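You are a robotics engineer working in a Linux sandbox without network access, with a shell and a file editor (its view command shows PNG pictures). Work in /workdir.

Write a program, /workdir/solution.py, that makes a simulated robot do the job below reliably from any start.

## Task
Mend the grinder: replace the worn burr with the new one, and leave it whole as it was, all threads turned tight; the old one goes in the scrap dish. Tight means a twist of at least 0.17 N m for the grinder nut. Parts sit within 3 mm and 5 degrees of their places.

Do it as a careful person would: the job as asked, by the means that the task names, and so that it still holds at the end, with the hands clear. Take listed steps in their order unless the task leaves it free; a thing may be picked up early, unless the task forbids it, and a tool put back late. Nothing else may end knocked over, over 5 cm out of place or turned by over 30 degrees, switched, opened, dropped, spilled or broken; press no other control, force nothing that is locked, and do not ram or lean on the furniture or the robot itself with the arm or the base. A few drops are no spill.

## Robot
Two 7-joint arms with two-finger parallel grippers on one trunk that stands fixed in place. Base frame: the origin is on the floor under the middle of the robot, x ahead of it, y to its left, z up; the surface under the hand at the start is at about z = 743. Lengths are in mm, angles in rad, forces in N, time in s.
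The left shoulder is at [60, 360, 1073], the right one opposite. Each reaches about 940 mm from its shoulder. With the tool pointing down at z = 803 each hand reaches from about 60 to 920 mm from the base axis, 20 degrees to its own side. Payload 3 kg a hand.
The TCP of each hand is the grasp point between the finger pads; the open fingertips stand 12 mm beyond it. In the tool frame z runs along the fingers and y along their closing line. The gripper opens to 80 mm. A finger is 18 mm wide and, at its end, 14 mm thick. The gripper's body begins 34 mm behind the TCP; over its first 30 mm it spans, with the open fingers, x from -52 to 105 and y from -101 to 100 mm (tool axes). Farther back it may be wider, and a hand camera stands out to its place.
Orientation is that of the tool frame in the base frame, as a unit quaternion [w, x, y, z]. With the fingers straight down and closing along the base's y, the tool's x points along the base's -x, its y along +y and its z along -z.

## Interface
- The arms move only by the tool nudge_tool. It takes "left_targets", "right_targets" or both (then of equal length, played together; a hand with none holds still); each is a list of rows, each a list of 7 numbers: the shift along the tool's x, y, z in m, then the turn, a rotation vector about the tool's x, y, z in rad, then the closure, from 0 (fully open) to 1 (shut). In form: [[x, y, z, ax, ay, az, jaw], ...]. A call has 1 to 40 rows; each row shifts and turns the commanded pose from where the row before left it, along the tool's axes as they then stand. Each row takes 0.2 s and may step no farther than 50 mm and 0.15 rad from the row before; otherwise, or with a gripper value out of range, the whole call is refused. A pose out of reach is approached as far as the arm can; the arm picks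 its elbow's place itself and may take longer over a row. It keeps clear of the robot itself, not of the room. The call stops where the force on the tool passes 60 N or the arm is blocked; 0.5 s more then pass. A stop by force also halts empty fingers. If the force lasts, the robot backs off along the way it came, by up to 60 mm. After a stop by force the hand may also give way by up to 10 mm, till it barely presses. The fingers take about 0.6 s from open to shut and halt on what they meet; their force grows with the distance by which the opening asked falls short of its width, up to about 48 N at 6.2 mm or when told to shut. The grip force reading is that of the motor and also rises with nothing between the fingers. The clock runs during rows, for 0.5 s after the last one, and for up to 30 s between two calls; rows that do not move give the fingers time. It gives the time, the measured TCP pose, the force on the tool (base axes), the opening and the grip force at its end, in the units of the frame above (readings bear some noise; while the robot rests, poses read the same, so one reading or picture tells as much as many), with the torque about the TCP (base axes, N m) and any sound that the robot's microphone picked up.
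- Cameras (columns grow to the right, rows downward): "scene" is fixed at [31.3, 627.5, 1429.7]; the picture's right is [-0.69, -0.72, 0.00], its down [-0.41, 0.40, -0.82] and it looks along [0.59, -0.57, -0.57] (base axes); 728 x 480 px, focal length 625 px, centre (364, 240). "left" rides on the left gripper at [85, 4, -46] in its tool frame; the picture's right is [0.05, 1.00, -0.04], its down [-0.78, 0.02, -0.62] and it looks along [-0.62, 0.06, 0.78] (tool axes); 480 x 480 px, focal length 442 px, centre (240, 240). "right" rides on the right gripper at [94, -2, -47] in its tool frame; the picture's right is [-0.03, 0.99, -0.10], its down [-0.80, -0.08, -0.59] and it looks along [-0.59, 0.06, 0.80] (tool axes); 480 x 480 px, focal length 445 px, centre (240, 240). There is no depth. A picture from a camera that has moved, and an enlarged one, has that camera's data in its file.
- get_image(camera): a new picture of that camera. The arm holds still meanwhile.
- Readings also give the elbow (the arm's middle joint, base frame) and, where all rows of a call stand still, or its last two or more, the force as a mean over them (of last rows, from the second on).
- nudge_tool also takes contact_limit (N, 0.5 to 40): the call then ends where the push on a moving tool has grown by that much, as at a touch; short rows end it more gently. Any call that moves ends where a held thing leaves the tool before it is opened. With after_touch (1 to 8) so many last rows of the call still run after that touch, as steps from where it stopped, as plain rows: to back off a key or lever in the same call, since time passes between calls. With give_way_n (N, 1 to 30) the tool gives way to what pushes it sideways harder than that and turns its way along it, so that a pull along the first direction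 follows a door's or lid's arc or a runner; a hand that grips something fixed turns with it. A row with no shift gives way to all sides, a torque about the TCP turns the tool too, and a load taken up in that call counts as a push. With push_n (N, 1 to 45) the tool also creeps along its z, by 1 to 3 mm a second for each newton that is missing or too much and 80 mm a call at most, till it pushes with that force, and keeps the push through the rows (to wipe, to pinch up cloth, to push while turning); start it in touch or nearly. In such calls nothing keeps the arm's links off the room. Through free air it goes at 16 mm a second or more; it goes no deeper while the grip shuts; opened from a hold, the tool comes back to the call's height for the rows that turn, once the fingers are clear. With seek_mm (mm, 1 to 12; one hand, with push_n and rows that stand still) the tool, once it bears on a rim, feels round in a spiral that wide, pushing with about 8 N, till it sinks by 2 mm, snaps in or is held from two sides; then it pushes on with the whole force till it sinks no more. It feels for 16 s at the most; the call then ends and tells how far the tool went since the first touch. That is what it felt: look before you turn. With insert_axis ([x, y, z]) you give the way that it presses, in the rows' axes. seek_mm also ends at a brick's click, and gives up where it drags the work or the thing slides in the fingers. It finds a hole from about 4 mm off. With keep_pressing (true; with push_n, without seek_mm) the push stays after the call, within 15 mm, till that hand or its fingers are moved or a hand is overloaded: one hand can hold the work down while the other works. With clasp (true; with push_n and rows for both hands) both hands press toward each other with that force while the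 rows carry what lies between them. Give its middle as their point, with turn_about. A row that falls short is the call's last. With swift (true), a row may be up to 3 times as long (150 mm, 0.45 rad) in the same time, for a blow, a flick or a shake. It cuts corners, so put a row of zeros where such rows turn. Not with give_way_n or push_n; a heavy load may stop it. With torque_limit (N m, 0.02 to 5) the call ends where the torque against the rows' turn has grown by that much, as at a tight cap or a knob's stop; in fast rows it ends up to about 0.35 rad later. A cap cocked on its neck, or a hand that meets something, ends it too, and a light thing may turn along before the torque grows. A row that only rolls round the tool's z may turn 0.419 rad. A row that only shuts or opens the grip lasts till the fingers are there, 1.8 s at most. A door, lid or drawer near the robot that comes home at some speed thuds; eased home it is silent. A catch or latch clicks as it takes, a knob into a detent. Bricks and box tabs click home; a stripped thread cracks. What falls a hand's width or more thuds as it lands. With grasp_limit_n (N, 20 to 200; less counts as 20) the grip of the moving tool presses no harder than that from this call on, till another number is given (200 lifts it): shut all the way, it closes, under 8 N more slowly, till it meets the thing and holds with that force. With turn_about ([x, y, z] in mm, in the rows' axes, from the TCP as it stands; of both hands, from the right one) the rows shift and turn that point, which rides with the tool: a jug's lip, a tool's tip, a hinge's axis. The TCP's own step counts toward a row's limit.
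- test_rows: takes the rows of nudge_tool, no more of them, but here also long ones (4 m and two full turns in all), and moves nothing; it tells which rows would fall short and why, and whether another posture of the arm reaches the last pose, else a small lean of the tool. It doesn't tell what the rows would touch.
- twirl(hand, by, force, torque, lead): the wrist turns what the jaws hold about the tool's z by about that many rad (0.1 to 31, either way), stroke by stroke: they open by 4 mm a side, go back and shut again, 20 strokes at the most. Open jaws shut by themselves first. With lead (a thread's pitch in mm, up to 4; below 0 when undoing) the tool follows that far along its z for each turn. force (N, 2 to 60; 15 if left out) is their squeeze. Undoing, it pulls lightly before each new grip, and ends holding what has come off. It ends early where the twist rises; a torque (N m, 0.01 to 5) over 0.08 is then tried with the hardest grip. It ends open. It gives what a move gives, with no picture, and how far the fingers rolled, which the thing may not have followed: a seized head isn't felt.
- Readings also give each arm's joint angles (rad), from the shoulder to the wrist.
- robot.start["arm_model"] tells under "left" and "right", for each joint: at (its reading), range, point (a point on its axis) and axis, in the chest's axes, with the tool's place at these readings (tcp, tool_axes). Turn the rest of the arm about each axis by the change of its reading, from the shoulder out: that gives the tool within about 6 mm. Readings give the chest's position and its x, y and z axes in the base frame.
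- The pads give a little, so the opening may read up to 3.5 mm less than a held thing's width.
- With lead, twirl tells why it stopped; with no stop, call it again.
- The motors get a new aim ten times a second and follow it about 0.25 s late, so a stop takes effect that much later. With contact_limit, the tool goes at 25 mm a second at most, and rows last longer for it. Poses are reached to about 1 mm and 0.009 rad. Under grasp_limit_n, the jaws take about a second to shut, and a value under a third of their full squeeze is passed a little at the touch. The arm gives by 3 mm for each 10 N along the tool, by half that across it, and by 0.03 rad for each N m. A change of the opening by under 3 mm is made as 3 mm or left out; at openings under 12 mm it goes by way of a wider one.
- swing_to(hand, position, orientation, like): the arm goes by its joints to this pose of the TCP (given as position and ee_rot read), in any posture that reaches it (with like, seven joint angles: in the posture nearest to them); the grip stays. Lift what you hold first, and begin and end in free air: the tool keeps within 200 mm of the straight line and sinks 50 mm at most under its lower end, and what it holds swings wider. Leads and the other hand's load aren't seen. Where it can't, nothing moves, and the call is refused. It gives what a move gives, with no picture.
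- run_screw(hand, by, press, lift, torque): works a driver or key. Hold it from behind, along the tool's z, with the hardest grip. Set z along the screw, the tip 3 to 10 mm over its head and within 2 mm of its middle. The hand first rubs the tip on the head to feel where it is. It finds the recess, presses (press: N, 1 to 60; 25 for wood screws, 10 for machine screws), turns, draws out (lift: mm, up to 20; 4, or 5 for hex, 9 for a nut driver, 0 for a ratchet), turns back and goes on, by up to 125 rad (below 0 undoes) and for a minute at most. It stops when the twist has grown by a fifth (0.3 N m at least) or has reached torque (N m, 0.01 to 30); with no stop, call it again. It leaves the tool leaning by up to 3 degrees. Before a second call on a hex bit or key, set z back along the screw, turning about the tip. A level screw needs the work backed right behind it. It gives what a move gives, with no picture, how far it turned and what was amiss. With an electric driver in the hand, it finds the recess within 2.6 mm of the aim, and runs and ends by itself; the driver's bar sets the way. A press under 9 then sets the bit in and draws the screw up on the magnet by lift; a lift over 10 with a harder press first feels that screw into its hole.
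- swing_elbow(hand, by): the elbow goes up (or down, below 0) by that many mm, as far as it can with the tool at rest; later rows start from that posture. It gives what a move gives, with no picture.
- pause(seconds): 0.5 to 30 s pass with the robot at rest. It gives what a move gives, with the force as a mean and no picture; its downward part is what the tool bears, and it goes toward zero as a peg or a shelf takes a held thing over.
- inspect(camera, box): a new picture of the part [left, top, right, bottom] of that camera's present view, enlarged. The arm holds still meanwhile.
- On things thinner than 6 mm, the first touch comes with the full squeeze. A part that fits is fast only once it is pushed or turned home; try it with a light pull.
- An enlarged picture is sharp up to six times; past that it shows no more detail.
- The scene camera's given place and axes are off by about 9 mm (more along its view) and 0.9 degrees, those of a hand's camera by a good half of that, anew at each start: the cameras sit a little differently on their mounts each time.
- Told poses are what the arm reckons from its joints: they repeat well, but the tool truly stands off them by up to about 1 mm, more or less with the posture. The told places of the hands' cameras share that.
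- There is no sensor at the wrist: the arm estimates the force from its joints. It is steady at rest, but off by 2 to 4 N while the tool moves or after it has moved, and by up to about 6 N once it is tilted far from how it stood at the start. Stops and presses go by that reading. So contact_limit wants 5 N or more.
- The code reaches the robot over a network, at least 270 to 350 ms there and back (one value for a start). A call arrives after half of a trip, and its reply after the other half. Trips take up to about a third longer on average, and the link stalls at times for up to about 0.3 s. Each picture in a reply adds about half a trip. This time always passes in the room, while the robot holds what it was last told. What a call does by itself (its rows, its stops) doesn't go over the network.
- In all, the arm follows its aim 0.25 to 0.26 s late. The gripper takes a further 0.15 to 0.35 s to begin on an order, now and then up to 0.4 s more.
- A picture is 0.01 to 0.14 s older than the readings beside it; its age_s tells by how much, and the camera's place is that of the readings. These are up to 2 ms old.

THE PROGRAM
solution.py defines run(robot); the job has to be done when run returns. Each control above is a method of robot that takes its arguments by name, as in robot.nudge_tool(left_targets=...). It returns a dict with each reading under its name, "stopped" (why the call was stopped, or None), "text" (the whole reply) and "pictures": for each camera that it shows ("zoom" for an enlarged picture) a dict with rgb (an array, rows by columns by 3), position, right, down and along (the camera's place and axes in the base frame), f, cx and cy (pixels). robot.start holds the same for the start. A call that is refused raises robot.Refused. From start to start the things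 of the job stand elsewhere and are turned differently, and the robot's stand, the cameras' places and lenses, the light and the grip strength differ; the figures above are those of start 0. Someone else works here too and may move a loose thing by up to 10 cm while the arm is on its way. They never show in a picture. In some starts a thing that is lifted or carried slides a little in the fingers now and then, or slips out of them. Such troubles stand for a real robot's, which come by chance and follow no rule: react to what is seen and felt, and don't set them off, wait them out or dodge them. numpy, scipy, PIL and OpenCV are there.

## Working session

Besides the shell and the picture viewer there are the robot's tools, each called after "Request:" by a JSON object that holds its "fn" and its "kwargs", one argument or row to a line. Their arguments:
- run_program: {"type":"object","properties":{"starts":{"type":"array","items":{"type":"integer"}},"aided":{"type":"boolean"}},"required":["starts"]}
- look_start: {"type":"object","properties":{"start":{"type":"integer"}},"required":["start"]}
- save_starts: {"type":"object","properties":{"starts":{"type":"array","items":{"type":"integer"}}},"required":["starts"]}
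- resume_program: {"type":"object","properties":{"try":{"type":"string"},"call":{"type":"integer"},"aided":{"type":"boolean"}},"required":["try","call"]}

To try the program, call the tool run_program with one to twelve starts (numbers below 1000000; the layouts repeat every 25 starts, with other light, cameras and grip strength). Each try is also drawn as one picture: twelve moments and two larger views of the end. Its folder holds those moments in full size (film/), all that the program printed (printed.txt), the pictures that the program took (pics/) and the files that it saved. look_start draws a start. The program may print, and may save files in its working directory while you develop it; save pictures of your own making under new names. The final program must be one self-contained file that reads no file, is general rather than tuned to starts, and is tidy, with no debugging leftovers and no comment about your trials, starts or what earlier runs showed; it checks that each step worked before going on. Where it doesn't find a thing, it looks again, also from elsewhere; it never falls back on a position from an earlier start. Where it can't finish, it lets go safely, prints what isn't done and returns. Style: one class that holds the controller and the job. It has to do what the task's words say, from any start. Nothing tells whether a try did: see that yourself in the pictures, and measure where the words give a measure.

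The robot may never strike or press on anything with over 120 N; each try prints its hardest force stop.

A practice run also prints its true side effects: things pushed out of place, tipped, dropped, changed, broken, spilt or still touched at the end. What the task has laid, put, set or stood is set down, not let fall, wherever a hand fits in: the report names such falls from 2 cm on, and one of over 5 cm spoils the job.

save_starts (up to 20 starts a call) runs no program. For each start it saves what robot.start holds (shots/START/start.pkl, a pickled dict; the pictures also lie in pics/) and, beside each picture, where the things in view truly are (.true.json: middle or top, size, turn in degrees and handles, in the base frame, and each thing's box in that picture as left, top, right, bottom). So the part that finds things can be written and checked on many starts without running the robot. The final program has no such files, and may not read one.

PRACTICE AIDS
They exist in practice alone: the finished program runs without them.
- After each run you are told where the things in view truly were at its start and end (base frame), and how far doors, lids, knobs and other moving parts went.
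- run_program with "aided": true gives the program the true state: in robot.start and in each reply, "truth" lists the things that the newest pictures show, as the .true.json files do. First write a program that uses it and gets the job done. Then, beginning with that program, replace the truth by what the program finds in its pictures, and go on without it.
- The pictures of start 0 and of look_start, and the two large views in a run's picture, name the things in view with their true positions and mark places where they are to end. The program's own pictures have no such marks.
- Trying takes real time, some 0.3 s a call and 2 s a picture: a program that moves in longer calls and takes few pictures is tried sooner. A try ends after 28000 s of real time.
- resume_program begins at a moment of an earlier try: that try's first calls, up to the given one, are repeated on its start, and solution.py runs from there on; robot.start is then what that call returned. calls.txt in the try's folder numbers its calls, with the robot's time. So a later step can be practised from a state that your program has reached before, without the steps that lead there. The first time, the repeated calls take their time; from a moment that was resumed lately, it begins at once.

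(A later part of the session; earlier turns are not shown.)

```bash
cd /workdir && cat src/50_finding*
```

```text
    # ---------------------------------------------------------------- finding things

    def view_pose(self, target, distance, turn, dip):
        heading = self.from_shoulder('right', target)[0] + turn * DEG
        eye = distance * self.eye_axes[:, 2] + self.eye_at
        return pose(target - tool_axes(heading, dip * DEG) @ eye, heading, dip * DEG)

    def look_at(self, target, distance, turns=(180,), dips=(60, 70, 80, 90)):
        """Look at a point from the first of the given sides that the arm reaches with ease and has room at."""
        heights = self.heights(16)
        for extra in (0, 60, 120):
            poses = [self.view_pose(target, distance + extra, turn, dip) for turn in turns for dip in dips]
            for view_pose in sorted(poses, key=lambda view_pose: max(self.strain(view_pose), 3)):
                if self.clearance(hand_points(view_pose, FULL_OPENING), heights) > 20 and self.travel(view_pose):
                    return self.look()
        return None

    def survey(self, places):
        for place in places:
            view = self.look_at(np.array([*place, self.table]), 490)
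            if view:
                yield view

    def whole_grinder(self, base):
        return [self.part(kind, base + UP * SEAT[kind] * self.scale) for kind in ('foot', 'barrel', 'head', 'nut')]

    def tiles(self, view, size):
        """The middles of the squares of the table in which a view shows anything at all."""
        gaps, shown = self.unfold(view, view.gaps.min(0))
        busy = (inset(~(shown & (gaps < 2) & self.top)) < 0.6 * size)[::size // CELL, ::size // CELL]
        return [np.array([*place, self.table]) for place in MAP[::size // CELL, ::size // CELL][busy]]

    def has_colour(self, view, name, part):
        pixels, inside, _ = self.project(view, self.skin(part))
        x, y = pixels[inside].astype(int).T
        low, high = REDNESS[name]
        return inside.any() and low < np.median(view.tint[y, x, 0]) - self.table_tint[0] < high

    def glimpse(self, view, build):
        """Search a whole view for the parts that build puts at a place: likely finds, with their agreement."""
        matches = [(*self.sweep(view, build(tile), square(44, 4)), tile) for tile in self.tiles(view, 80)]
        finds = []
        for _, shift, tile in sorted(matches, key=RATING)[-5:]:
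            parts = build(tile + shift)
            self.fit([view], parts, [4, 3, 2, 2])
            finds.append((self.agreement(view, parts), parts))
        return finds

    def look_round(self, base):
        """Views of the grinder from several sides; none if it is not there."""
        views = []
        for height, distance, turns, dips in ((90, 340, (180,), (90,)), (125, 190, (345,), (90,)),
                                              (125, 190, (230,), (90,)), (125, 190, (115,), (90,)),
                                              (90, 245, (60, 45), (8, 25))):
            view = self.look_at(base + UP * height, distance, turns, dips)
            if view:
                if self.sweep(view, self.whole_grinder(base), square(44, 2))[0] < 0.4:
                    return []
                views.append(view)
        return views

    def fit_grinder(self, base, scale, near_views, far_views):
        """Fit the whole grinder and the camera to views, from one first guess. Gives the agreement and the result."""
        (self.eye_at, self.eye_axes), self.scale = self.mount, scale
        parts, views = self.whole_grinder(base), [copy(view) for view in near_views]
        top = parts[2:]
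        for view in views:
            view.error = self.sweep(view, top, self.sweep(view, parts, square(44, 2))[1] + square(12, 2))[1]
        self.fit(views, top, [12, 10, 8, 6, 4], shift=(15, 15, 10), calibrate=True)
        parts = self.whole_grinder(top[0].base - UP * SEAT['head'] * self.scale)
        for view in map(copy, far_views):
            match, view.error = self.sweep(view, parts, square(30, 2))
            if match > 0.55:
                views.append(view)
        self.fit(views, parts, [16, 14, 12, 10, 8, 6, 5, 4, 3, 3, 2, 2, 2],
                 shift=(15, 15, 10), play=(0.5, 0.5, 0.3), calibrate=True)
        agreement = np.mean([self.agreement(view, parts) * (np.abs(view.error).max() < 2)
                             for view in views[:len(near_views)]])
        return agreement, parts, (self.eye_at, self.eye_axes), self.scale

    def calibrate(self, base, far_views, least):
        """Find the grinder's place and size, the height of the table, and how the camera truly sits on the hand.
        Tells whether the result has at least so much agreement."""
        views = self.look_round(base)
        if len(views) < 4:
            return False
        fits = [self.fit_grinder(base + UP * rise, scale, views, far_views)
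                for scale in (0.95, 1, 1.05) for rise in (-8, 0, 8)]
        agreement, parts, (self.eye_at, self.eye_axes), self.scale = max(fits, key=RATING)
        if agreement < least:
            (self.eye_at, self.eye_axes), self.scale = self.mount, 1.
            return False
        self.table = parts[0].base[2]
        self.sharpness = min(1, self.sharpness * agreement / 0.72)
        self.things = {part.kind: part for part in parts}
        self.things['worn burr'] = self.part('burr', parts[0].base + UP * SEAT['burr'] * self.scale)
        return True

    def sight_grinder(self, views):
        """The likeliest find of the whole grinder on the table, if there is one."""
        finds = [(agreement, parts) for view in views for agreement, parts in self.glimpse(view, self.whole_grinder)
                 if self.has_colour(view, 'barrel', parts[1]) and inset(~self.top)[cells(parts[0].base)] < 20]
        return max([(0.27, None), *finds], key=RATING)[1]

    def get_bearings(self):
        """Find the table, the grinder and the dishes."""
        for places, least in ((SURVEY, 0.52), (WIDER_SURVEY + SURVEY, 0.48), (SURVEY[::-1] + WIDER_SURVEY, 0.4)):
            views = list(self.survey(places))
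            for middle in [WORKPLACE, *np.array(SURVEY)]:
                self.map_table(views, middle)
                parts = self.sight_grinder(views)
                if parts:
                    self.things = {part.kind: part for part in parts}
                    if not self.calibrate(parts[0].base, views, least):
                        break
                    self.map_table(views, middle)
                    self.spot_dishes(views)
                    return
        raise RuntimeError('the grinder was not found')

    def seat_error(self, part):
        """How far a part is from its place in the grinder: sideways and upward."""
        offset = part.base - self.things['foot'].base
        return np.hypot(*offset[:2]), offset[2] - SEAT[part.kind] * self.scale

    def on_shaft(self, part):
        return np.linalg.norm((self.middle(part) - self.things['foot'].base)[:2]) < 14

    def seated(self, part):
        sideways, upward = self.seat_error(part)
        return sideways < 3.5 and abs(upward) < 3 and part.axis[2] > np.cos(5 * DEG)

    def stack(self):
        return [part for part in self.things.values() if self.on_shaft(part)]

    def spot(self, view, parts, radius=30, **freedom):
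        """Find parts in a view near where they are thought to be, and note their place."""
        screens = [self.carried(self.here())] if self.held else []
        rough = self.sweep(view, parts, square(radius, 2))[1]
        away = 2 * unit((parts[0].base - self.camera(view)[0]) * (1 - UP))
        trials = []
        for shift in (0, rough, rough - away, rough + away):
            trial = [self.part(part.kind, part.base + shift, part.axis) for part in parts]
            self.fit([view], trial, [6, 4, 3, 2, 2], screens=screens, **freedom)
            trials.append((self.agreement(view, trial, screens), trial))
        agreement, best = max(trials, key=RATING)
        if agreement < SEEN:
            return False
        for part, found in zip(parts, best):
            part.base, part.axis = found.base, found.axis
        return True

    def check_stack(self, radius=16):
        """Look, from where the hand is, that the foot and what is on its shaft have stayed in place."""
        if not self.spot(self.look(), self.stack(), radius, play=(0.7, 0.7, 0)):
            raise LookupError('the grinder is not where it was')

    def view_of(self, part):
        """A near view of a part: from where the hand is, if that will do."""
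        at, axes = self.measured('right')
        sight = (self.middle(part) - at) @ axes - self.eye_at
        distance = 230 + 0.5 * part.shape.height
        if np.linalg.norm(sight) < distance + 40 and unit(sight) @ self.eye_axes[:, 2] > np.cos(16 * DEG):
            return self.look()
        turn = np.clip((self.here()[3] - self.from_shoulder('right', part.base)[0]) / DEG, 100, 260)
        return self.look_at(self.middle(part), distance, (turn, 180), (85, 95)) or self.look()

    def find_stack(self):
        """Find the foot and what is on its shaft."""
        foot, stack = self.things['foot'], self.stack()
        if self.spot(self.view_of(foot), stack, 60, play=(0.7, 0.7, 0.3)):
            return

        def build(base):
            return [self.part(part.kind, part.base - foot.base + base, part.axis) for part in stack]

        for view in self.survey([foot.base[:2]] + SURVEY):
            agreement, found = max(self.glimpse(view, build), key=RATING, default=(0, None))
            if agreement > 0.5:
                for part, place in zip(stack, found):
                    part.base = place.base
                if self.spot(self.view_of(foot), stack, play=(0.7, 0.7, 0.3)):
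                    return
        raise RuntimeError('the grinder no longer stands in view')

    def find_dish(self, name):
        """Look closely where a dish was last seen, and then all over the table."""
        views = self.survey(SURVEY[::-1] + WIDER_SURVEY)
        while True:
            for turns in ((100, 60), (180, 140)):
                if name in self.dishes:
                    view = self.look_at(self.dishes.pop(name).middle, 340, turns)
                    if view and name in self.spot_dishes([view]):
                        return self.dishes[name]
            view = next(views, None)
            if not view:
                raise RuntimeError(f'the {name} was not found')
            if name in self.spot_dishes([view]):
                return self.dishes[name]

    def resting(self, kind, place, axis):
        """A part that rests on the table or in a dish, with its middle over a place."""
        part = self.part(kind, place, axis)
        part.base[:2] += (place - self.middle(part))[:2]
        part.base[2] += self.floor_under(place) - self.skin(part)[:, 2].min()
        return part

    def strays(self, view):
        """Places on the bare table where a view shows something that is not accounted for."""
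        edges = (np.sqrt((view.slopes ** 2).sum((0, 3))) > 0.07).astype(np.uint8)
        for part in self.things.values():
            hull = cv2.convexHull(np.clip(self.project(view, self.skin(part))[0], -3000, 3000).astype(np.int32))
            cv2.polylines(cv2.fillConvexPoly(edges, hull, 0), [hull], True, 0, 14)
        edges, shown = self.unfold(view, edges)
        odd = (edges > 0) & shown & (inset(self.top) > 10) & (self.heights(14) == 0)
        patches, count = ndimage.label(inset(~odd) < 10)
        places = [MAP[odd & (patches == number + 1)] for number in range(count)]
        return [np.array([*place.mean(0), self.table]) for place in places if len(place) > 25]

    def guesses(self, name, view, place, radius):
        """The likeliest ways in which a part rests near a place or on the shaft, best first."""
        kind, foot = name.split()[-1], self.things['foot']
        others = list(self.things.values())
        shifts, trials = square(radius, 3), []
        for other in others:
            shifts = shifts[np.linalg.norm((place + shifts - self.middle(other))[:, :2], axis=1) > other.shape.radius]
        for axis in [UP, -UP, *compass(np.arange(0, 360, 20) * DEG)] if len(shifts) else []:
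            match, shift = self.sweep(view, [self.resting(kind, place, axis)], shifts)
            trials.append((match, self.resting(kind, place + shift, axis)))
        parts = [part for _, part in trials[:2] + sorted(trials[2:], key=RATING)[-4:]]
        for axis in (UP, -UP):
            part = self.resting(kind, foot.base, axis)
            lifts = np.arange(SEAT[kind], 164, 2.)[:, None, None] * UP * self.scale
            part.base += self.sweep(view, [part], (lifts + square(6, 2)).reshape(-1, 3))[1]
            parts.append(part)
        rated = []
        for part in parts:
            self.fit([view], [part], [5, 4, 3, 2, 2], shift=(10, 10, 1), tilt=0.15, screens=others)
            if self.has_colour(view, name, part):
                rated.append((self.agreement(view, [part], others), part))
        return sorted(rated, key=RATING, reverse=True)

    def confirm(self, name, middle):
        """Look at a place closely from two sides, and note how the part lies if it is there."""
        others = list(self.things.values())
        distance = 170 + SHAPES[name.split()[-1]].height
        views = [self.look_at(middle, distance, turns, (85, 95, 70)) for turns in ((120, 90), (240, 190))]
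        views = [view for view in views if view]
        rated = []
        for view in views:
            for _, part in self.guesses(name, view, middle, 30)[:4]:
                for trial in (part, self.part(part.kind, 2 * self.middle(part) - part.base, -part.axis)):
                    self.fit(views, [trial], [12, 9, 6, 4, 3, 2, 2], shift=(10, 10, 5), tilt=0.2, screens=others)
                    agreement = np.mean([self.agreement(view, [trial], others) for view in views])
                    rated.append((agreement + 0.02 * trial.axis[2], trial))
        agreement, part = max(rated, key=RATING, default=(0, None))
        if agreement > 0.53:
            self.spot_dishes(views)
            self.things[name] = part
            del self.lost[name]
        return name in self.things

    def hunt(self, name):
        """Search for a part that is not where it was thought to be: there first, then all over the table."""
        last, tried = self.lost[name], []
        for view in self.survey([last[:2]] + SURVEY + WIDER_SURVEY):
            self.spot_dishes([view])
            places = [(0.35 - np.linalg.norm((place - last)[:2]) / 2000, place) for place in self.strays(view)]
            places += [(0, dish.middle) for dish in self.dishes.values()]
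            finds = [(agreement + bonus, self.middle(guess))
                     for bonus, place in places for agreement, guess in self.guesses(name, view, place, 48)[:1]]
            for rating, middle in sorted(finds, key=RATING, reverse=True)[:3]:
                if rating > 0.55 and sum(np.linalg.norm(middle - old) < 30 for old in tried) < 2:
                    if self.confirm(name, middle):
                        return
                    tried.append(middle)
        raise RuntimeError(f'the {name} was not found')

    def find(self, name):
        """Look where a part is now."""
        if name in self.things:
            part = self.things[name]
            view = self.view_of(part)
            if self.on_shaft(part):
                others = [other for other in self.stack() if other is not part]
                seen = (self.spot(view, self.stack(), play=(0.7, 0.7, 1.5))
                        and self.agreement(view, [part], others) > 0.45)
            else:
                self.spot_dishes([view])
                seen = self.spot(view, [part])
            if not seen:
                self.lost[name] = self.middle(self.things.pop(name))
        if name in self.lost:
            self.find_stack()
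            self.hunt(name)
        return self.things[name]
```

```bash
cd /workdir && cat src/60_handling* src/70_nut*
```

```text
    # ---------------------------------------------------------------- handling parts

    def carried(self, hand_pose):
        """Where the held part would be with the hand at a pose."""
        axes = tool_axes(*hand_pose[3:])
        return self.part(self.held.kind, hand_pose[:3] + axes @ self.held.base, axes @ self.held.axis)

    def check_hold(self):
        if 'left the tool' in (self.state['stopped'] or '') or self.state['right_opening'] < 0.6 * self.held.width:
            name, self.held = self.held.name, None
            self.lost[name] = self.measured('right')[0]
            self.dropped.add(name)
            raise LookupError(f'the {name} slipped out of the fingers')

    def width(self, kind):
        return 2 * SHAPES[kind].radius * self.scale

    def gape(self, kind):
        """The opening at which the fingers pass on both sides of a part."""
        return min(self.width(kind) + 12, FULL_OPENING)

    @staticmethod
    def rest_cost(name, lean):
        """How bad it is to let a part go at a lean: upright is best, and on its side is half way there."""
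        lean = np.arccos(np.cos(lean)) / DEG
        rests = {0: 0, 90: 5, 180: 0 if name == 'worn burr' else 10}
        nearest = min(rests, key=lambda rest: abs(rest - lean))
        return rests[nearest] + (abs(lean - nearest) / 13) ** 2

    def grasps(self, name, dips):
        """Poses in which the fingers fit round a part, each with a cost."""
        part = self.things[name]
        near, far = (self.heights(margin, [name]) for margin in (4, 14))
        on_end = abs(part.axis[2]) > np.cos(15 * DEG)
        slack = {'burr': 12, 'nut': 4}.get(part.kind, 8) if on_end else 8
        for level, extra in [(GRASP[part.kind], 0)] + [(80, 1)] * (part.kind == 'barrel'):
            point = part.base + part.axis * self.scale * (level if part.axis[2] > -0.5 else part.shape.height - level)
            for dip in dips:
                headings = self.headings(point, dip)
                if not on_end:
                    along = np.arctan2(part.axis[1], part.axis[0]) + np.pi * np.arange(-1, 4)
                    headings = along[(along > headings[0]) & (along < headings[-1])]
                for heading in headings:
                    grasp = pose(point, heading, dip)
                    way_in = [hand_points(backed(grasp, back), self.gape(part.kind)) for back in (0, 7, 15, 40, 75)]
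                    lift = max(0, 2.5 - self.clearance(np.concatenate(way_in), near))
                    palm = way_in[0][2 * len(FINGER):] + UP * lift
                    if lift <= slack and self.distance_to(part, palm).min() > 1.5:
                        grasp[2] += lift
                        crowded = self.clearance(palm, far) < 3
                        yield self.strain(grasp) + 0.25 * lift + crowded + extra, grasp

    def pick(self, name, dips, cost):
        """Take hold of a part in the best way that fits; after misses, in others too. Tells whether there was one."""
        options = sorted(((own + cost(grasp) + max(0, self.misses - 1) * self.dice.random(), grasp)
                          for own, grasp in self.grasps(name, dips)), key=RATING)
        self.opening['right'] = self.gape(self.things[name].kind)
        for _, grasp in options[:20]:
            if self.travel(backed(grasp), then=[grasp]):
                self.close_on(name, grasp)
                self.hold(name)
                return True
        return False

    def drift(self, name):
        """Look at a part that the hand is on its way to. Gives how far it is from where it was thought to be."""
        part = self.things[name]
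        before = self.middle(part)
        if self.on_shaft(part):
            self.check_stack()
        elif not self.spot(self.look(), [part], 16):
            raise LookupError(f'the {name} is not where it was')
        if np.linalg.norm(self.middle(part) - before) > 6:
            raise LookupError(f'the {name} has shifted')
        return self.middle(part) - before

    def close_on(self, name, grasp):
        """From just before a grasp: go in with an eye on the part, and shut the fingers."""
        part = self.things[name]
        grasp = shifted(grasp, self.drift(name))
        self.go(backed(grasp, 22 + part.shape.radius), speed=60)
        if not self.on_shaft(part):
            grasp = shifted(grasp, self.drift(name))
        if self.creep(grasp) > 2 and self.creep(grasp) > 3:
            raise LookupError(f'the hand met something on its way to the {name}')
        if not 0.7 * self.width(part.kind) < self.grip(0) < self.width(part.kind) + 4:
            raise LookupError(f'the fingers missed the {name}')

    def hold(self, name):
        """From now on the part rides with the hand, centred between the fingers."""
        part, (at, axes) = self.things.pop(name), self.measured('right')
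        base, axis = (part.base - at) @ axes, part.axis @ axes
        self.held = SimpleNamespace(name=name, kind=part.kind, width=self.state['right_opening'],
                                    base=base * (1, 0, 1), axis=unit(axis * (1, 0, 1)))

    def let_go(self, part):
        """Open the fingers, note where the part should have come to rest, and draw back."""
        name, self.held = self.held.name, None
        self.things[name] = part
        self.dropped.discard(name)
        self.grip(self.gape(part.kind))
        self.go(backed(self.here()), speed=70)

    def over_shaft(self, height, heading, dip):
        """The pose that has the middle of the held part's underside on the shaft's axis, at a height."""
        return pose(self.things['foot'].base + UP * height - tool_axes(heading, dip) @ self.held.base, heading, dip)

    def shaft_top(self):
        return SHAPES['foot'].height * self.scale

    def lift_off(self):
        """Draw the held part straight up, till it is well clear of the shaft."""
        start = self.here()
        rise = self.table + self.shaft_top() + HEADROOM[self.held.kind] - self.skin(self.carried(start))[:, 2].min()
        self.go(shifted(start, UP * max(rise, 0)), speed=60)

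    def free_spots(self):
        """Places on the bare table where a part is in nobody's way, each with a cost."""
        foot = self.things['foot'].base
        edge, room = inset(self.top), inset(self.heights(2) <= self.ground + 4)
        offsets = MAP - foot[:2]
        lane = self.side_heading()
        behind, beside = offsets @ -compass(lane)[:2], np.abs(offsets @ compass(lane + 90 * DEG)[:2])
        tall = self.held.kind == 'barrel'
        in_lane = (behind > 0) & (behind < (400 if tall else 230)) & (beside < (170 if tall else 150))
        reach = self.from_shoulder('right', MAP)[1]
        cost = (np.linalg.norm(MAP - self.here()[:2], axis=2) / 150 + np.maximum(0, 140 - edge) / 30
                + np.maximum(0, 115 - room) / 30 + np.maximum(0, np.abs(reach - 560) - 120) / 25 + 8 * in_lane
                + 4 * (behind < 40) + 4 * (np.linalg.norm(offsets, axis=2) < 180))
        cost[(edge < 55) | (room < 55)] = np.inf
        cost, places = cost[::15, ::15].ravel(), MAP[::15, ::15].reshape(-1, 2)
        return [(cost[i], np.array([*places[i], self.table])) for i in np.argsort(cost)[:10] if np.isfinite(cost[i])]

    def releases(self, spots):
        """Poses from which the held part can be set down on one of the spots, each with a cost."""
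        near, far = self.heights(4), self.heights(14)
        start, name = self.here(), self.held.name
        leans = {dip: np.arccos(self.carried(pose(UP, 0, dip)).axis[2].clip(-1, 1)) for dip in [start[4], *ALL_DIPS]}
        for dip in sorted(leans, key=lambda dip: self.rest_cost(name, leans[dip]))[:8]:
            for spot_cost, spot in spots:
                for heading in self.headings(spot, dip, 20):
                    release = pose(spot, heading, dip)
                    part = self.carried(release)
                    release[:3] += self.resting(part.kind, spot, part.axis).base - part.base
                    points = hand_points(release, self.gape(part.kind))
                    way_out = np.r_[points, points + backed(release)[:3] - release[:3]]
                    drop = max(0, 2 - self.clearance(way_out, near))
                    if drop < 10:
                        release[2] += drop
                        awkward = part.axis @ compass(self.from_shoulder('right', spot)[0] + 45 * DEG) > 0.6
                        yield (spot_cost + self.rest_cost(name, leans[dip]) + self.strain(release) + 0.4 * drop
                               + 2 * (self.clearance(way_out + UP * drop, far) < 1) + 4 * awkward
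                               + abs(heading - start[3]) / 4), release

    def set_down(self, spots):
        """Carry the held part to the best of the spots and lower it till it rests there."""
        for _, release in sorted(self.releases(spots), key=RATING)[:20]:
            if self.travel(shifted(release, UP * HEADROOM[self.held.kind]), then=[release, backed(release)]):
                if self.creep(shifted(release, -UP * 2), limit=7) > 6:
                    self.creep(shifted(release, -UP * 2), limit=7)
                part = self.carried(self.here())
                axis = unit(part.axis * (UP if abs(part.axis[2]) > 0.7 else 1 - UP))
                return self.let_go(self.resting(part.kind, self.middle(part), axis))
        raise LookupError(f'there is no room to set the {self.held.name} down')

    def hover(self, heading):
        """Bring the held part over the shaft, upright. Gives the dip at which the hand can go down from there."""
        kind, dip = self.held.kind, self.here()[4]
        low_dip = min(dip, SHAFT_DIPS[kind][-1])
        seat = self.over_shaft(SEAT[kind] * self.scale, heading, low_dip)
        if not self.travel(self.over_shaft(self.shaft_top() + HEADROOM[kind], heading, dip), then=[seat]):
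            raise LookupError('the shaft is out of reach')
        if abs(self.state['right_opening'] - self.held.width) > 3:
            raise LookupError(f'the {self.held.name} slid in the fingers')
        if dip > 80 * DEG:
            self.check_stack()
        return low_dip

    def refusal(self, trouble):
        """The held part does not go into its place. If that happens twice, it is taken to be upside down."""
        self.refusals += 1
        if self.refusals % 2 == 0 and self.held.kind != 'burr':
            self.held.base = self.held.base + self.held.axis * SHAPES[self.held.kind].height * self.scale
            self.held.axis = -self.held.axis
        return LookupError(f'the {self.held.name} {trouble}')

    def slide_on(self):
        """Lower the held part down the shaft into its place, feeling round where it catches."""
        kind, foot = self.held.kind, self.things['foot']
        heading = self.from_shoulder('right', foot.base)[0] + np.pi if kind == 'head' else self.side_heading()
        dip, seat = self.hover(heading), SEAT[kind] * self.scale
        threaded = self.over_shaft(self.shaft_top() - 25, heading, self.here()[4])
        if not self.feel_down(threaded, 1.8 if kind == 'head' else 5):
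            raise self.refusal('does not go onto the shaft')
        if kind != 'head':
            self.creep(self.over_shaft(seat + 40, heading, dip), limit=12)
        part = self.carried(self.here())
        sag = part.base[2] - self.skin(part)[:, 2].min()
        home = self.over_shaft(seat + sag - 2.5, heading, dip)
        if not self.feel_down(home, 1.8, 16 if kind == 'burr' else 6):
            raise self.refusal('sticks on the shaft')
        self.let_go(self.part(kind, foot.base + UP * seat))

    def feel_down(self, goal, spread, slack=6):
        """Lower the hand; where its load catches, lift it a little and try beside. Tells whether it got down."""
        if self.creep(goal, limit=8) < slack:
            return True
        ways = goal[3] + np.array([0, 180, 90, 270]) * DEG
        for offset in [0 * UP, *spread * compass(ways), *1.5 * spread * compass(ways + 45 * DEG), 0 * UP]:
            above, aim = shifted(self.here(), UP * 3), shifted(goal, offset)
            self.go(above, np.r_[aim[:2], above[2], aim[3:]], speed=25)
            if self.creep(aim, limit=8) < slack:
                return True
        return False

    def side_heading(self):
        """The heading in which the right hand best gets at the bottom of the shaft."""
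        foot = self.things['foot'].base
        heights = self.heights(8, [name for name, part in self.things.items() if self.on_shaft(part)])

        def cost(heading):
            low = pose(foot + UP * 36, heading, SHAFT_DIPS['burr'][0])
            points = np.concatenate([hand_points(backed(low, back), FULL_OPENING) for back in (0, 40, BACK_OFF)])
            return self.strain(low) + max(0, 4 - self.clearance(points, heights))

        return min(self.headings(foot, SHAFT_DIPS['burr'][0], 5), key=cost)

    # ---------------------------------------------------------------- the nut

    def steady(self):
        """Take the barrel's waist with the left hand and press the grinder onto the table."""
        barrel = self.things['barrel']
        waist = barrel.base + UP * GRASP['barrel'] * self.scale
        self.travel(self.view_pose(waist, 300, 60, 40))
        self.check_stack()
        heights = self.heights(8, [name for name, part in self.things.items() if self.on_shaft(part)], 'left')

        def cost(hold):
            points = np.concatenate([hand_points(backed(hold, back), FULL_OPENING) for back in (0, 30, 60, 90)])
            return self.strain(hold, 'left') + max(0, 13 - self.clearance(points, heights)) + 10 * hold[4]

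        bearing = self.from_shoulder('left', waist)[0]
        holds = [pose(waist, bearing - turn * DEG, dip * DEG) for turn in range(30, 111, 8) for dip in (3, 8)]
        self.opening['left'] = FULL_OPENING
        for hold in sorted(holds, key=cost)[:6]:
            if self.travel(backed(hold, 90), 'left', then=[hold]):
                break
        else:
            raise RuntimeError('the left hand cannot reach the grinder')
        self.steadying = backed(hold, 90)
        self.check_stack(6)
        hold[:2] = barrel.base[:2]
        self.steadying = hold
        self.go(backed(hold, 50), hand='left', speed=60)
        if self.creep(hold, hand='left') > 3 and self.creep(hold, hand='left') > 3:
            raise LookupError('the left hand met something on its way to the barrel')
        if self.grip(0, 'left') < 0.6 * self.width('barrel'):
            raise LookupError('the left hand missed the barrel')
        down = (-UP @ self.aim['left'][1]).round(3).tolist()
        self.nudge('left', [[0.] * 6 + [1.]] * 10, push_n=24, insert_axis=down, keep_pressing=True)

    def stop_steadying(self):
        """The fingers open while they still press down, so that they cannot drag the grinder along."""
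        if self.steadying is not None:
            self.grip(self.state['left_opening'] + 8, 'left')
            self.aim['left'] = self.measured('left')
            self.grip(FULL_OPENING, 'left')
            self.go(shifted(backed(self.here('left'), 90), UP * 15), hand='left', speed=70)
            self.steadying = None
            self.travel(LEFT_REST, 'left')

    @staticmethod
    def roll(angle, opening, sink=0., rows=4):
        """Rows that turn the right hand about its own axis; a positive angle tightens."""
        row = [0., 0., round(sink / rows / 1000, 4), 0., 0., round(angle / rows, 4), 1 - opening / FULL_OPENING]
        return [row] * rows

    def new_grip(self, heading):
        """Rows that open the fingers, turn them to a heading, and shut them on the nut again."""
        nut, start = self.things['nut'], self.here()
        loose = self.width('nut') + 10
        return (self.roll(0, loose, rows=1) * bool(self.opening['right'] < loose - 1)
                + self.roll(start[3] - heading, loose, start[2] - nut.base[2] - GRASP['nut']) + self.roll(0, 0, rows=1))

    def work_nut(self, rows):
        if self.nudge('right', rows):
            raise LookupError(f"turning the nut was stopped: {self.state['stopped']}")
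        if self.state['right_opening'] < 0.6 * self.width('nut'):
            raise LookupError('the fingers missed the nut')

    def lag(self):
        """How far the right hand is held below its aim."""
        return self.aim['right'][0][2] - self.measured('right')[0][2]

    def unscrew(self):
        """Undo the nut stroke by stroke, till it comes up with a light pull."""
        self.steady()
        nut = self.things['nut']
        first = self.steadying[3] + 2 * np.pi - STROKE / 2
        grasp = pose(nut.base + UP * GRASP['nut'], first)
        self.opening['right'] = self.gape('nut')
        if not self.travel(backed(grasp), then=[grasp]):
            raise LookupError('the right hand cannot reach the nut')
        self.close_on('nut', grasp)
        self.tight, rows = False, []
        highest = self.table + self.shaft_top() - NUT_CHAMFER
        for _ in range(60):
            self.work_nut(rows + self.roll(-STROKE, 0, -LEAD) + self.roll(0, 0, -3, 1))
            if self.lag() < 1.5:
                self.work_nut(self.roll(0, 0, -4, 2))
                if self.lag() < 2:
                    nut.base = np.r_[self.measured('right')[0][:2], highest + 7]
                    return self.hold('nut')
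            nut.base[2] = min(nut.base[2] + LEAD, highest)
            rows = self.new_grip(first)
        raise LookupError('the nut does not come off')

    def screw_on(self):
        """Turn the held nut onto the shaft under a light push. It is let go once a pull shows that it has caught."""
        first = self.steadying[3] + 2 * np.pi + STROKE / 2
        tip = self.over_shaft(self.shaft_top(), first, self.hover(first))
        for offset in [0 * UP, *1.6 * compass(np.array([0, 180, 60, 240, 120, 300]) * DEG)]:
            self.creep(shifted(tip, offset + UP * 12))
            self.creep(shifted(tip, offset - UP * 4), limit=8)
            self.work_nut(self.roll(0, 0, 2.5, 1) + self.roll(STROKE, 0, 1))
            self.work_nut(self.roll(0, 0, self.lag() - 3.5, 2))
            if self.lag() > 1.7:
                base = np.r_[self.things['foot'].base[:2], self.table + self.shaft_top() - NUT_CHAMFER]
                self.things['nut'], self.held = self.part('nut', base), None
                return self.tighten(first)
            self.creep(shifted(self.here(), UP * 6))
        raise self.refusal('does not catch the thread')

    def turn_down(self, first, twist):
        """Give the nut one stroke. Tells whether that was cut short because it took so much twist."""
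        nut, head = self.things['nut'], self.things['head']
        self.work_nut(self.new_grip(first))
        self.nudge('right', self.roll(STROKE, 0, LEAD, 5), torque_limit=twist)
        nut.base[2] = max(head.base[2] + head.shape.height * self.scale, nut.base[2] - LEAD)
        return 'torque' in (self.state['stopped'] or '')

    def tighten(self, first):
        """Run the nut down till it resists stroke after stroke."""
        resisted = []
        while sum(resisted[-5:]) < 4:
            if len(resisted) > 60:
                raise RuntimeError('the nut does not get tight')
            resisted.append(self.turn_down(first, TIGHT))
        self.turn_down(first, LAST_TWIST)
        self.tight = True
        self.grip(self.gape('nut'))
        self.go(backed(self.here()), speed=70)
```

```bash
cd /workdir && cat src/80_job* src/99_run* dev/off.py dev/x_flip.py dev/x_drop.py dev/build.sh dev/sub.py
```

```text
    # ---------------------------------------------------------------- the job

    def upright(self, part):
        return part.axis[2] > np.cos(6 * DEG)

    def take_off(self, name):
        """Take a part off the shaft."""
        part = self.things[name]
        if name == 'nut':
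            self.unscrew()
        elif not self.pick(name, SHAFT_DIPS[part.kind], lambda grasp: 4 * grasp[4]):
            raise LookupError(f'the hand does not get at the {name}')
        self.lift_off()

    def take_up(self, name):
        """Take a loose part so that it can be set down as nearly upright as may be. Tells whether the hand fitted."""
        part = self.things[name]
        dips = ALL_DIPS[ALL_DIPS > (0 if name == 'barrel' else 30 * DEG)]

        def cost(grasp):
            lean = np.arctan2(part.axis @ compass(grasp[3]), part.axis[2])
            return min(self.rest_cost(name, lean + dip - grasp[4]) for dip in dips)

        return self.pick(name, ALL_DIPS, cost)

    def make_room(self, name):
        """Move a loose neighbour away from a part."""
        middle = self.middle(self.things[name])
        gaps = {other: np.linalg.norm(self.middle(part) - middle)
                for other, part in self.things.items() if other != name and not self.on_shaft(part)}
        for other in sorted(gaps, key=gaps.get):
            if gaps[other] < 130 and self.find(other) and self.take_up(other):
                return self.put_aside()

    def take(self, name):
        if self.on_shaft(self.things[name]):
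            self.take_off(name)
        elif not self.take_up(name):
            self.make_room(name)
            raise LookupError(f'the hand did not get at the {name}')

    def put_aside(self):
        self.set_down(self.free_spots())
        self.stop_steadying()

    def lay_aside(self, name):
        part = self.find(name)
        if not self.on_shaft(part) and self.upright(part) and name not in self.dropped:
            return True
        self.take(name)
        self.put_aside()
        return False

    def scrap(self, name):
        self.find_dish('scrap dish')
        part = self.find(name)
        dish = self.dishes['scrap dish']
        if self.depth_in(dish, self.middle(part)) > 20 and name not in self.dropped:
            return True
        self.take(name)
        self.set_down([(0, dish.middle)])
        return False

    def put_on(self, name):
        if name in self.things and not self.on_shaft(self.things[name]):
            self.find_stack()
        part = self.find(name)
        if self.seated(part) and (name != 'nut' or self.tight):
            return True
        ready = self.upright(part) and not self.on_shaft(part)
        if ready and name == 'nut':
            self.steady()
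        dips = BURR_DIPS if part.kind == 'burr' else SHAFT_DIPS[part.kind]
        if not ready or not self.pick(name, dips, lambda grasp: 4 * grasp[4]):
            self.stop_steadying()
            self.take(name)
            self.put_aside()
        elif name == 'nut':
            self.screw_on()
            self.stop_steadying()
        else:
            self.slide_on()
        return False

    def recover(self):
        """After a miss: put down what is held, and draw both hands back."""
        if self.held:
            if self.on_shaft(self.carried(self.here())):
                self.lift_off()
            self.set_down(self.free_spots())
        else:
            self.grip(max(self.state['right_opening'] + 12, 40))
            if self.here()[2] < self.table + 200:
                with suppress(LookupError):
                    self.creep(backed(self.here(), 45), limit=20)
        self.stop_steadying()

    def persist(self, step, name):
        """Repeat a step till looking shows that it is done."""
        self.misses, self.refusals, missed = 0, 0, False
        for _ in range(14):
            try:
                if missed:
                    self.recover()
                missed = False
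                if step(name):
                    return
            except (LookupError, self.robot.Refused) as miss:
                print(f'Trying again: {miss}.')
                self.misses, missed = self.misses + 1, True
        raise RuntimeError('it did not work in several tries')

    def prepare(self, name):
        """Find everything, the spare part too, before anything is taken apart."""
        self.go(LEFT_REST, hand='left')
        self.get_bearings()
        self.find_dish('scrap dish')
        self.lost[name] = self.find_dish('spares dish').middle
        self.hunt(name)
        return True

    def withdraw(self):
        """Let go of whatever is held, and take both hands clear of the work."""
        work = self.things['foot'].base if 'foot' in self.things else np.r_[WORKPLACE, self.table]
        for _ in range(4):
            try:
                self.recover()
                self.look_at(work, 480)
                return
            except (LookupError, self.robot.Refused) as miss:
                print(f'While drawing back: {miss}.')

    def mend(self):
        steps = [(self.prepare, 'new burr'), (self.lay_aside, 'nut'), (self.lay_aside, 'head'),
                 (self.lay_aside, 'barrel'), (self.scrap, 'worn burr'), (self.put_on, 'new burr'),
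                 (self.put_on, 'barrel'), (self.put_on, 'head'), (self.put_on, 'nut'), (self.scrap, 'worn burr')]
        try:
            while steps:
                self.persist(*steps[0])
                del steps[0]
            print('The grinder is mended.')
        except Exception as trouble:
            left = ', '.join(f"{step.__name__.replace('_', ' ')} the {name}" for step, name in steps)
            print(f'Giving up: {trouble}. Not done: {left}.')
        self.withdraw()


def run(robot):
    GrinderMender(robot).mend()
"""offline helpers: load the sections as a module, replay logged pictures"""
import sys,glob,pickle,types,time,cv2,numpy as np
sys.path.insert(0,'/workdir/dev')
from show import sheet
S=types.ModuleType('S'); src=''.join(open(f).read() for f in sorted(glob.glob('/workdir/src/[0-8]*.py'))); open('/tmp/S.py','w').write(src); exec(compile(src,'/tmp/S.py','exec'),S.__dict__)
np.set_printoptions(suppress=True,linewidth=200,precision=2)
NAMES={'foot':'grinder foot','barrel':'grinder barrel','head':'grinder head','nut':'grinder nut','burr':'worn burr'}
def pic(e):
    p=dict(e['pic']); p['rgb']=cv2.imdecode(p['rgb'],1)[...,::-1]; return p
def mender(d,s=None):
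    st=dict(d['start'])
    if 'pictures' not in st: st['pictures']=pickle.load(open(f'/workdir/shots/{s}/start.pkl','rb'))['pictures']
    return S.GrinderMender(types.SimpleNamespace(start=st))
def view(m,e):
    p=pic(e); v=m.digest(p); v.im=np.ascontiguousarray(p['rgb'][...,::-1]); return v
def draw(m,v,parts,size=400,crop=True):
    P,n,_=m.outline(v,parts); uv,ins,_=m.project(v,P)
    if not ins.any(): return cv2.resize(v.im,(size,size))
    uv,n=uv[ins],n[ins]; g=m.nearest_edges(v,uv,n,1.5)[1]
    c=(uv.max(0)+uv.min(0))/2; z=size/(np.ptp(uv,axis=0).max()+30)
    if not crop: c=np.array([240,240]); z=size/480
    im=cv2.warpAffine(v.im,np.array([[z,0,size/2-z*c[0]],[0,z,size/2-z*c[1]]]),(size,size),flags=cv2.INTER_CUBIC)
    for p,k in zip(uv,g): cv2.circle(im,tuple(np.round((p-c)*z+size/2).astype(int)),1,(0,255,0) if k else (0,0,255),-1)
    return im
def calibrated(s):
    d=pickle.load(open(f'/workdir/data/a{s}.pkl','rb')); L=d['log']; f=L[4]['truth']['grinder foot']
    m=mender(d,s); V=[view(m,e) for e in L]
    P=[m.part(n,np.r_[f['centre'][:2],m.table+S.SEAT[n]]) for n in ('foot','barrel','head','nut')]; W=[]
    for v in V[:11]:
        sc,e=m.sweep(v,P,S.square(40,2))
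        if sc>0.5: v.error=e; W.append(v)
    m.fit(W,P,[16,14,12,10,8,6,5,4,3,3,2,2,2],shift=(15,15,10),play=(.5,.5,.3),calibrate=True)
    return m,V,L,P
import json,os
def folder(run): return run if os.path.isdir(run) else f'/workdir/runs/{run}'
def pictures(run):
    """call number -> picture file"""
    d=folder(run); calls=[int(l.split()[0]) for l in open(d+'/calls.txt') if 'get_image' in l]
    files=sorted((f for f in glob.glob(d+'/pics/*_right.png') if '000_' not in f),key=lambda f:int(os.path.basename(f).split('_')[0]))
    return dict(sorted(zip(calls[::-1],files[::-1])))
def load(f):
    p={k:np.array(v) if isinstance(v,list) else v for k,v in json.load(open(f[:-4]+'.json')).items()}; p['rgb']=cv2.imread(f)[...,::-1]; return p
def restore(run,call):
    """the mender as it was at the last snapshot before a call, and a function giving views by call number"""
    d=pickle.load(open(folder(run)+'/state.pkl','rb')); m=S.GrinderMender(types.SimpleNamespace(start=d['start']))
    ks=[k for k in d['saves'] if k<=call]
    if ks: vars(m).update(d['saves'][max(ks)])
    P=pictures(run)
    def V(n):
        p=load(P[n]); v=m.digest(p); v.im=np.ascontiguousarray(p['rgb'][...,::-1]); return v
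    return m,V

def RESUME(m):
    D = []
    def pack(p):
        p = dict(p); p['rgb'] = cv2.imencode('.png', p['rgb'][..., ::-1])[1]; return p
    def photo(name):
        part = m.things[name]; mid = m.middle(part); pics = []; look = m.look
        def both():
            p = m.robot.get_image(camera='right')['pictures']['right']; v = m.digest(p)
            uv = m.project(v, m.skin(part))[0]; c = (uv.max(0) + uv.min(0)) / 2; h = max(40, np.ptp(uv, axis=0).max() / 2 + 12); c = np.clip(c, h, 480 - h)
            z = m.robot.inspect(camera='right', box=[int(x) for x in (*(c - h), *(c + h))])['pictures']['zoom']; pics.append((pack(p), pack(z))); return v
        m.look = both
        for turns in ((120, 90), (240, 190)): m.look_at(mid, 170 + part.shape.height, turns, (85, 95, 70))
        m.look_at(mid, 200 + part.shape.height, (60, 45, 80), (5, 20))
        del m.look
        D.append(dict(name=name, base=part.base, axis=part.axis, truth=m.robot.T.get(TRUE[name]), pics=pics, call=m.robot.n)); pickle.dump(D, open('flip.pkl', 'wb'))
        m.log('PHOTO', m.err(name))
    def locate(name):
        axis = m.things[name].axis; part = m.find(name); t = m.robot.T[TRUE[name]]['tilt']
        if (part.axis @ axis if abs(t - 90) < 30 else part.axis[2] * (90 - t)) < 0: part.base, part.axis = 2 * m.middle(part) - part.base, -part.axis; m.log('FIXED')
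        return part
    for step in [(m.prepare, 'new burr'), (m.lay_aside, 'nut'), (m.lay_aside, 'head'), (m.lay_aside, 'barrel')]: m.persist(*step)
    cost = GrinderMender.rest_cost
    for name in ['new burr', 'nut', 'head', 'barrel']:
        try:
            locate(name); photo(name)
            for sign in (-1, 1):
                m.rest_cost = lambda n, lean: cost(n, lean + np.pi * (sign < 0))
                for _ in range(3):
                    m.take(name); m.put_aside(); part = locate(name)
                    if sign < 0 or name == 'new burr': photo(name)
                    if sign * part.axis[2] > 0.9: break
                    locate(name)
                m.log('RES', name, sign, m.err(name))
        except (LookupError, RuntimeError) as e:
            m.log('RES', name, 'FAILED', repr(e)); m.recover()
    m.withdraw()

def RESUME(m):
    f = m.robot.T['grinder foot']['centre']; key = min(FEET, key=lambda k: np.hypot(FEET[k][0] - f[0], FEET[k][1] - f[1]))
    plan = list(PLAN.get(key, [])); count = {}; nudge = m.nudge
    def dropping(h, rows, **o):
        who = [f.name for f in traceback.extract_stack()]
        if m.held and h == 'right' and 'travel' in who and len(rows) > 6:
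            n = m.held.name; count[n] = count.get(n, 0) + 1
            for p in plan:
                if p[:2] == (n, count[n]):
                    k = int(p[2] * (len(rows) - 4)); jaw = 1 - (m.width(m.held.kind) + 7) / 80; m.log('DROP', n)
                    m.robot.nudge_tool(right_targets=rows[:k] + [r[:6] + [jaw] for r in rows[k:k + 4]])
                    for r in rows[:k + 4]:
                        at, axes = m.aim[h]; m.aim[h] = (at + 1000 * axes @ r[:3], axes @ rotation(r[3:6]))
                    return nudge(h, [[0.] * 6 + [1.]])
        return nudge(h, rows, **o)
    m.nudge = dropping; m.mend()
FEET = {0: [401.0, 61.0], 1: [500.0, -80.0], 2: [584.0, -170.0], 3: [531.0, -129.0], 4: [585.0, -84.0], 5: [433.0, 46.0], 6: [764.0, -15.0], 7: [477.0, 57.0], 8: [435.0, -60.0], 9: [658.0, -89.0], 10: [501.0, 32.0], 11: [514.0, -139.0], 12: [513.0, 28.0], 13: [347.0, -161.0], 14: [713.0, -97.0], 15: [579.0, 74.0], 16: [714.0, -8.0], 17: [554.0, -223.0], 18: [505.0, -95.0], 19: [533.0, -114.0], 20: [587.0, -62.0], 21: [598.0, -31.0], 22: [560.0, 25.0], 23: [458.0, -43.0], 24: [534.0, -74.0]}
PLAN = {0: [('nut', 1, .4)], 1: [('head', 1, .7)], 2: [('barrel', 1, .7)], 4: [('worn burr', 1, .4)], 5: [('new burr', 1, .4)], 7: [('barrel', 2, .3)], 8: [('head', 2, .3)], 10: [('nut', 2, .5)]}
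#!/bin/sh
cd /workdir
if [ "$1" = final ]; then cat src/[0-9]*.py > solution.py; else cat src/[0-8]*.py dev/tail.py $1 > solution.py; fi
python -m py_compile solution.py && wc -l solution.py
def sub(p,a,b):
    import glob
    p=glob.glob(f'/workdir/src/{p}*.py')[0] if isinstance(p,str) and p[:2].isdigit() else p
    s=open(p).read(); assert s.count(a)==1,(p,s.count(a),a); open(p,'w').write(s.replace(a,b))
def method(name,new):
    """replace a whole method of the class (with decorator) by new text"""
    import glob,re
    for p in glob.glob('/workdir/src/*.py'):
        s=open(p).read(); m=re.search(r'^(    @staticmethod\n)?    def '+name+r'\(.*?(?=^    def |^    @|^    # ---|\Z)',s,re.S|re.M)
        if m: open(p,'w').write(s[:m.start()]+(new.strip('\n')+'\n\n' if new.strip() else '')+s[m.end():]); return
    raise KeyError(name)
```

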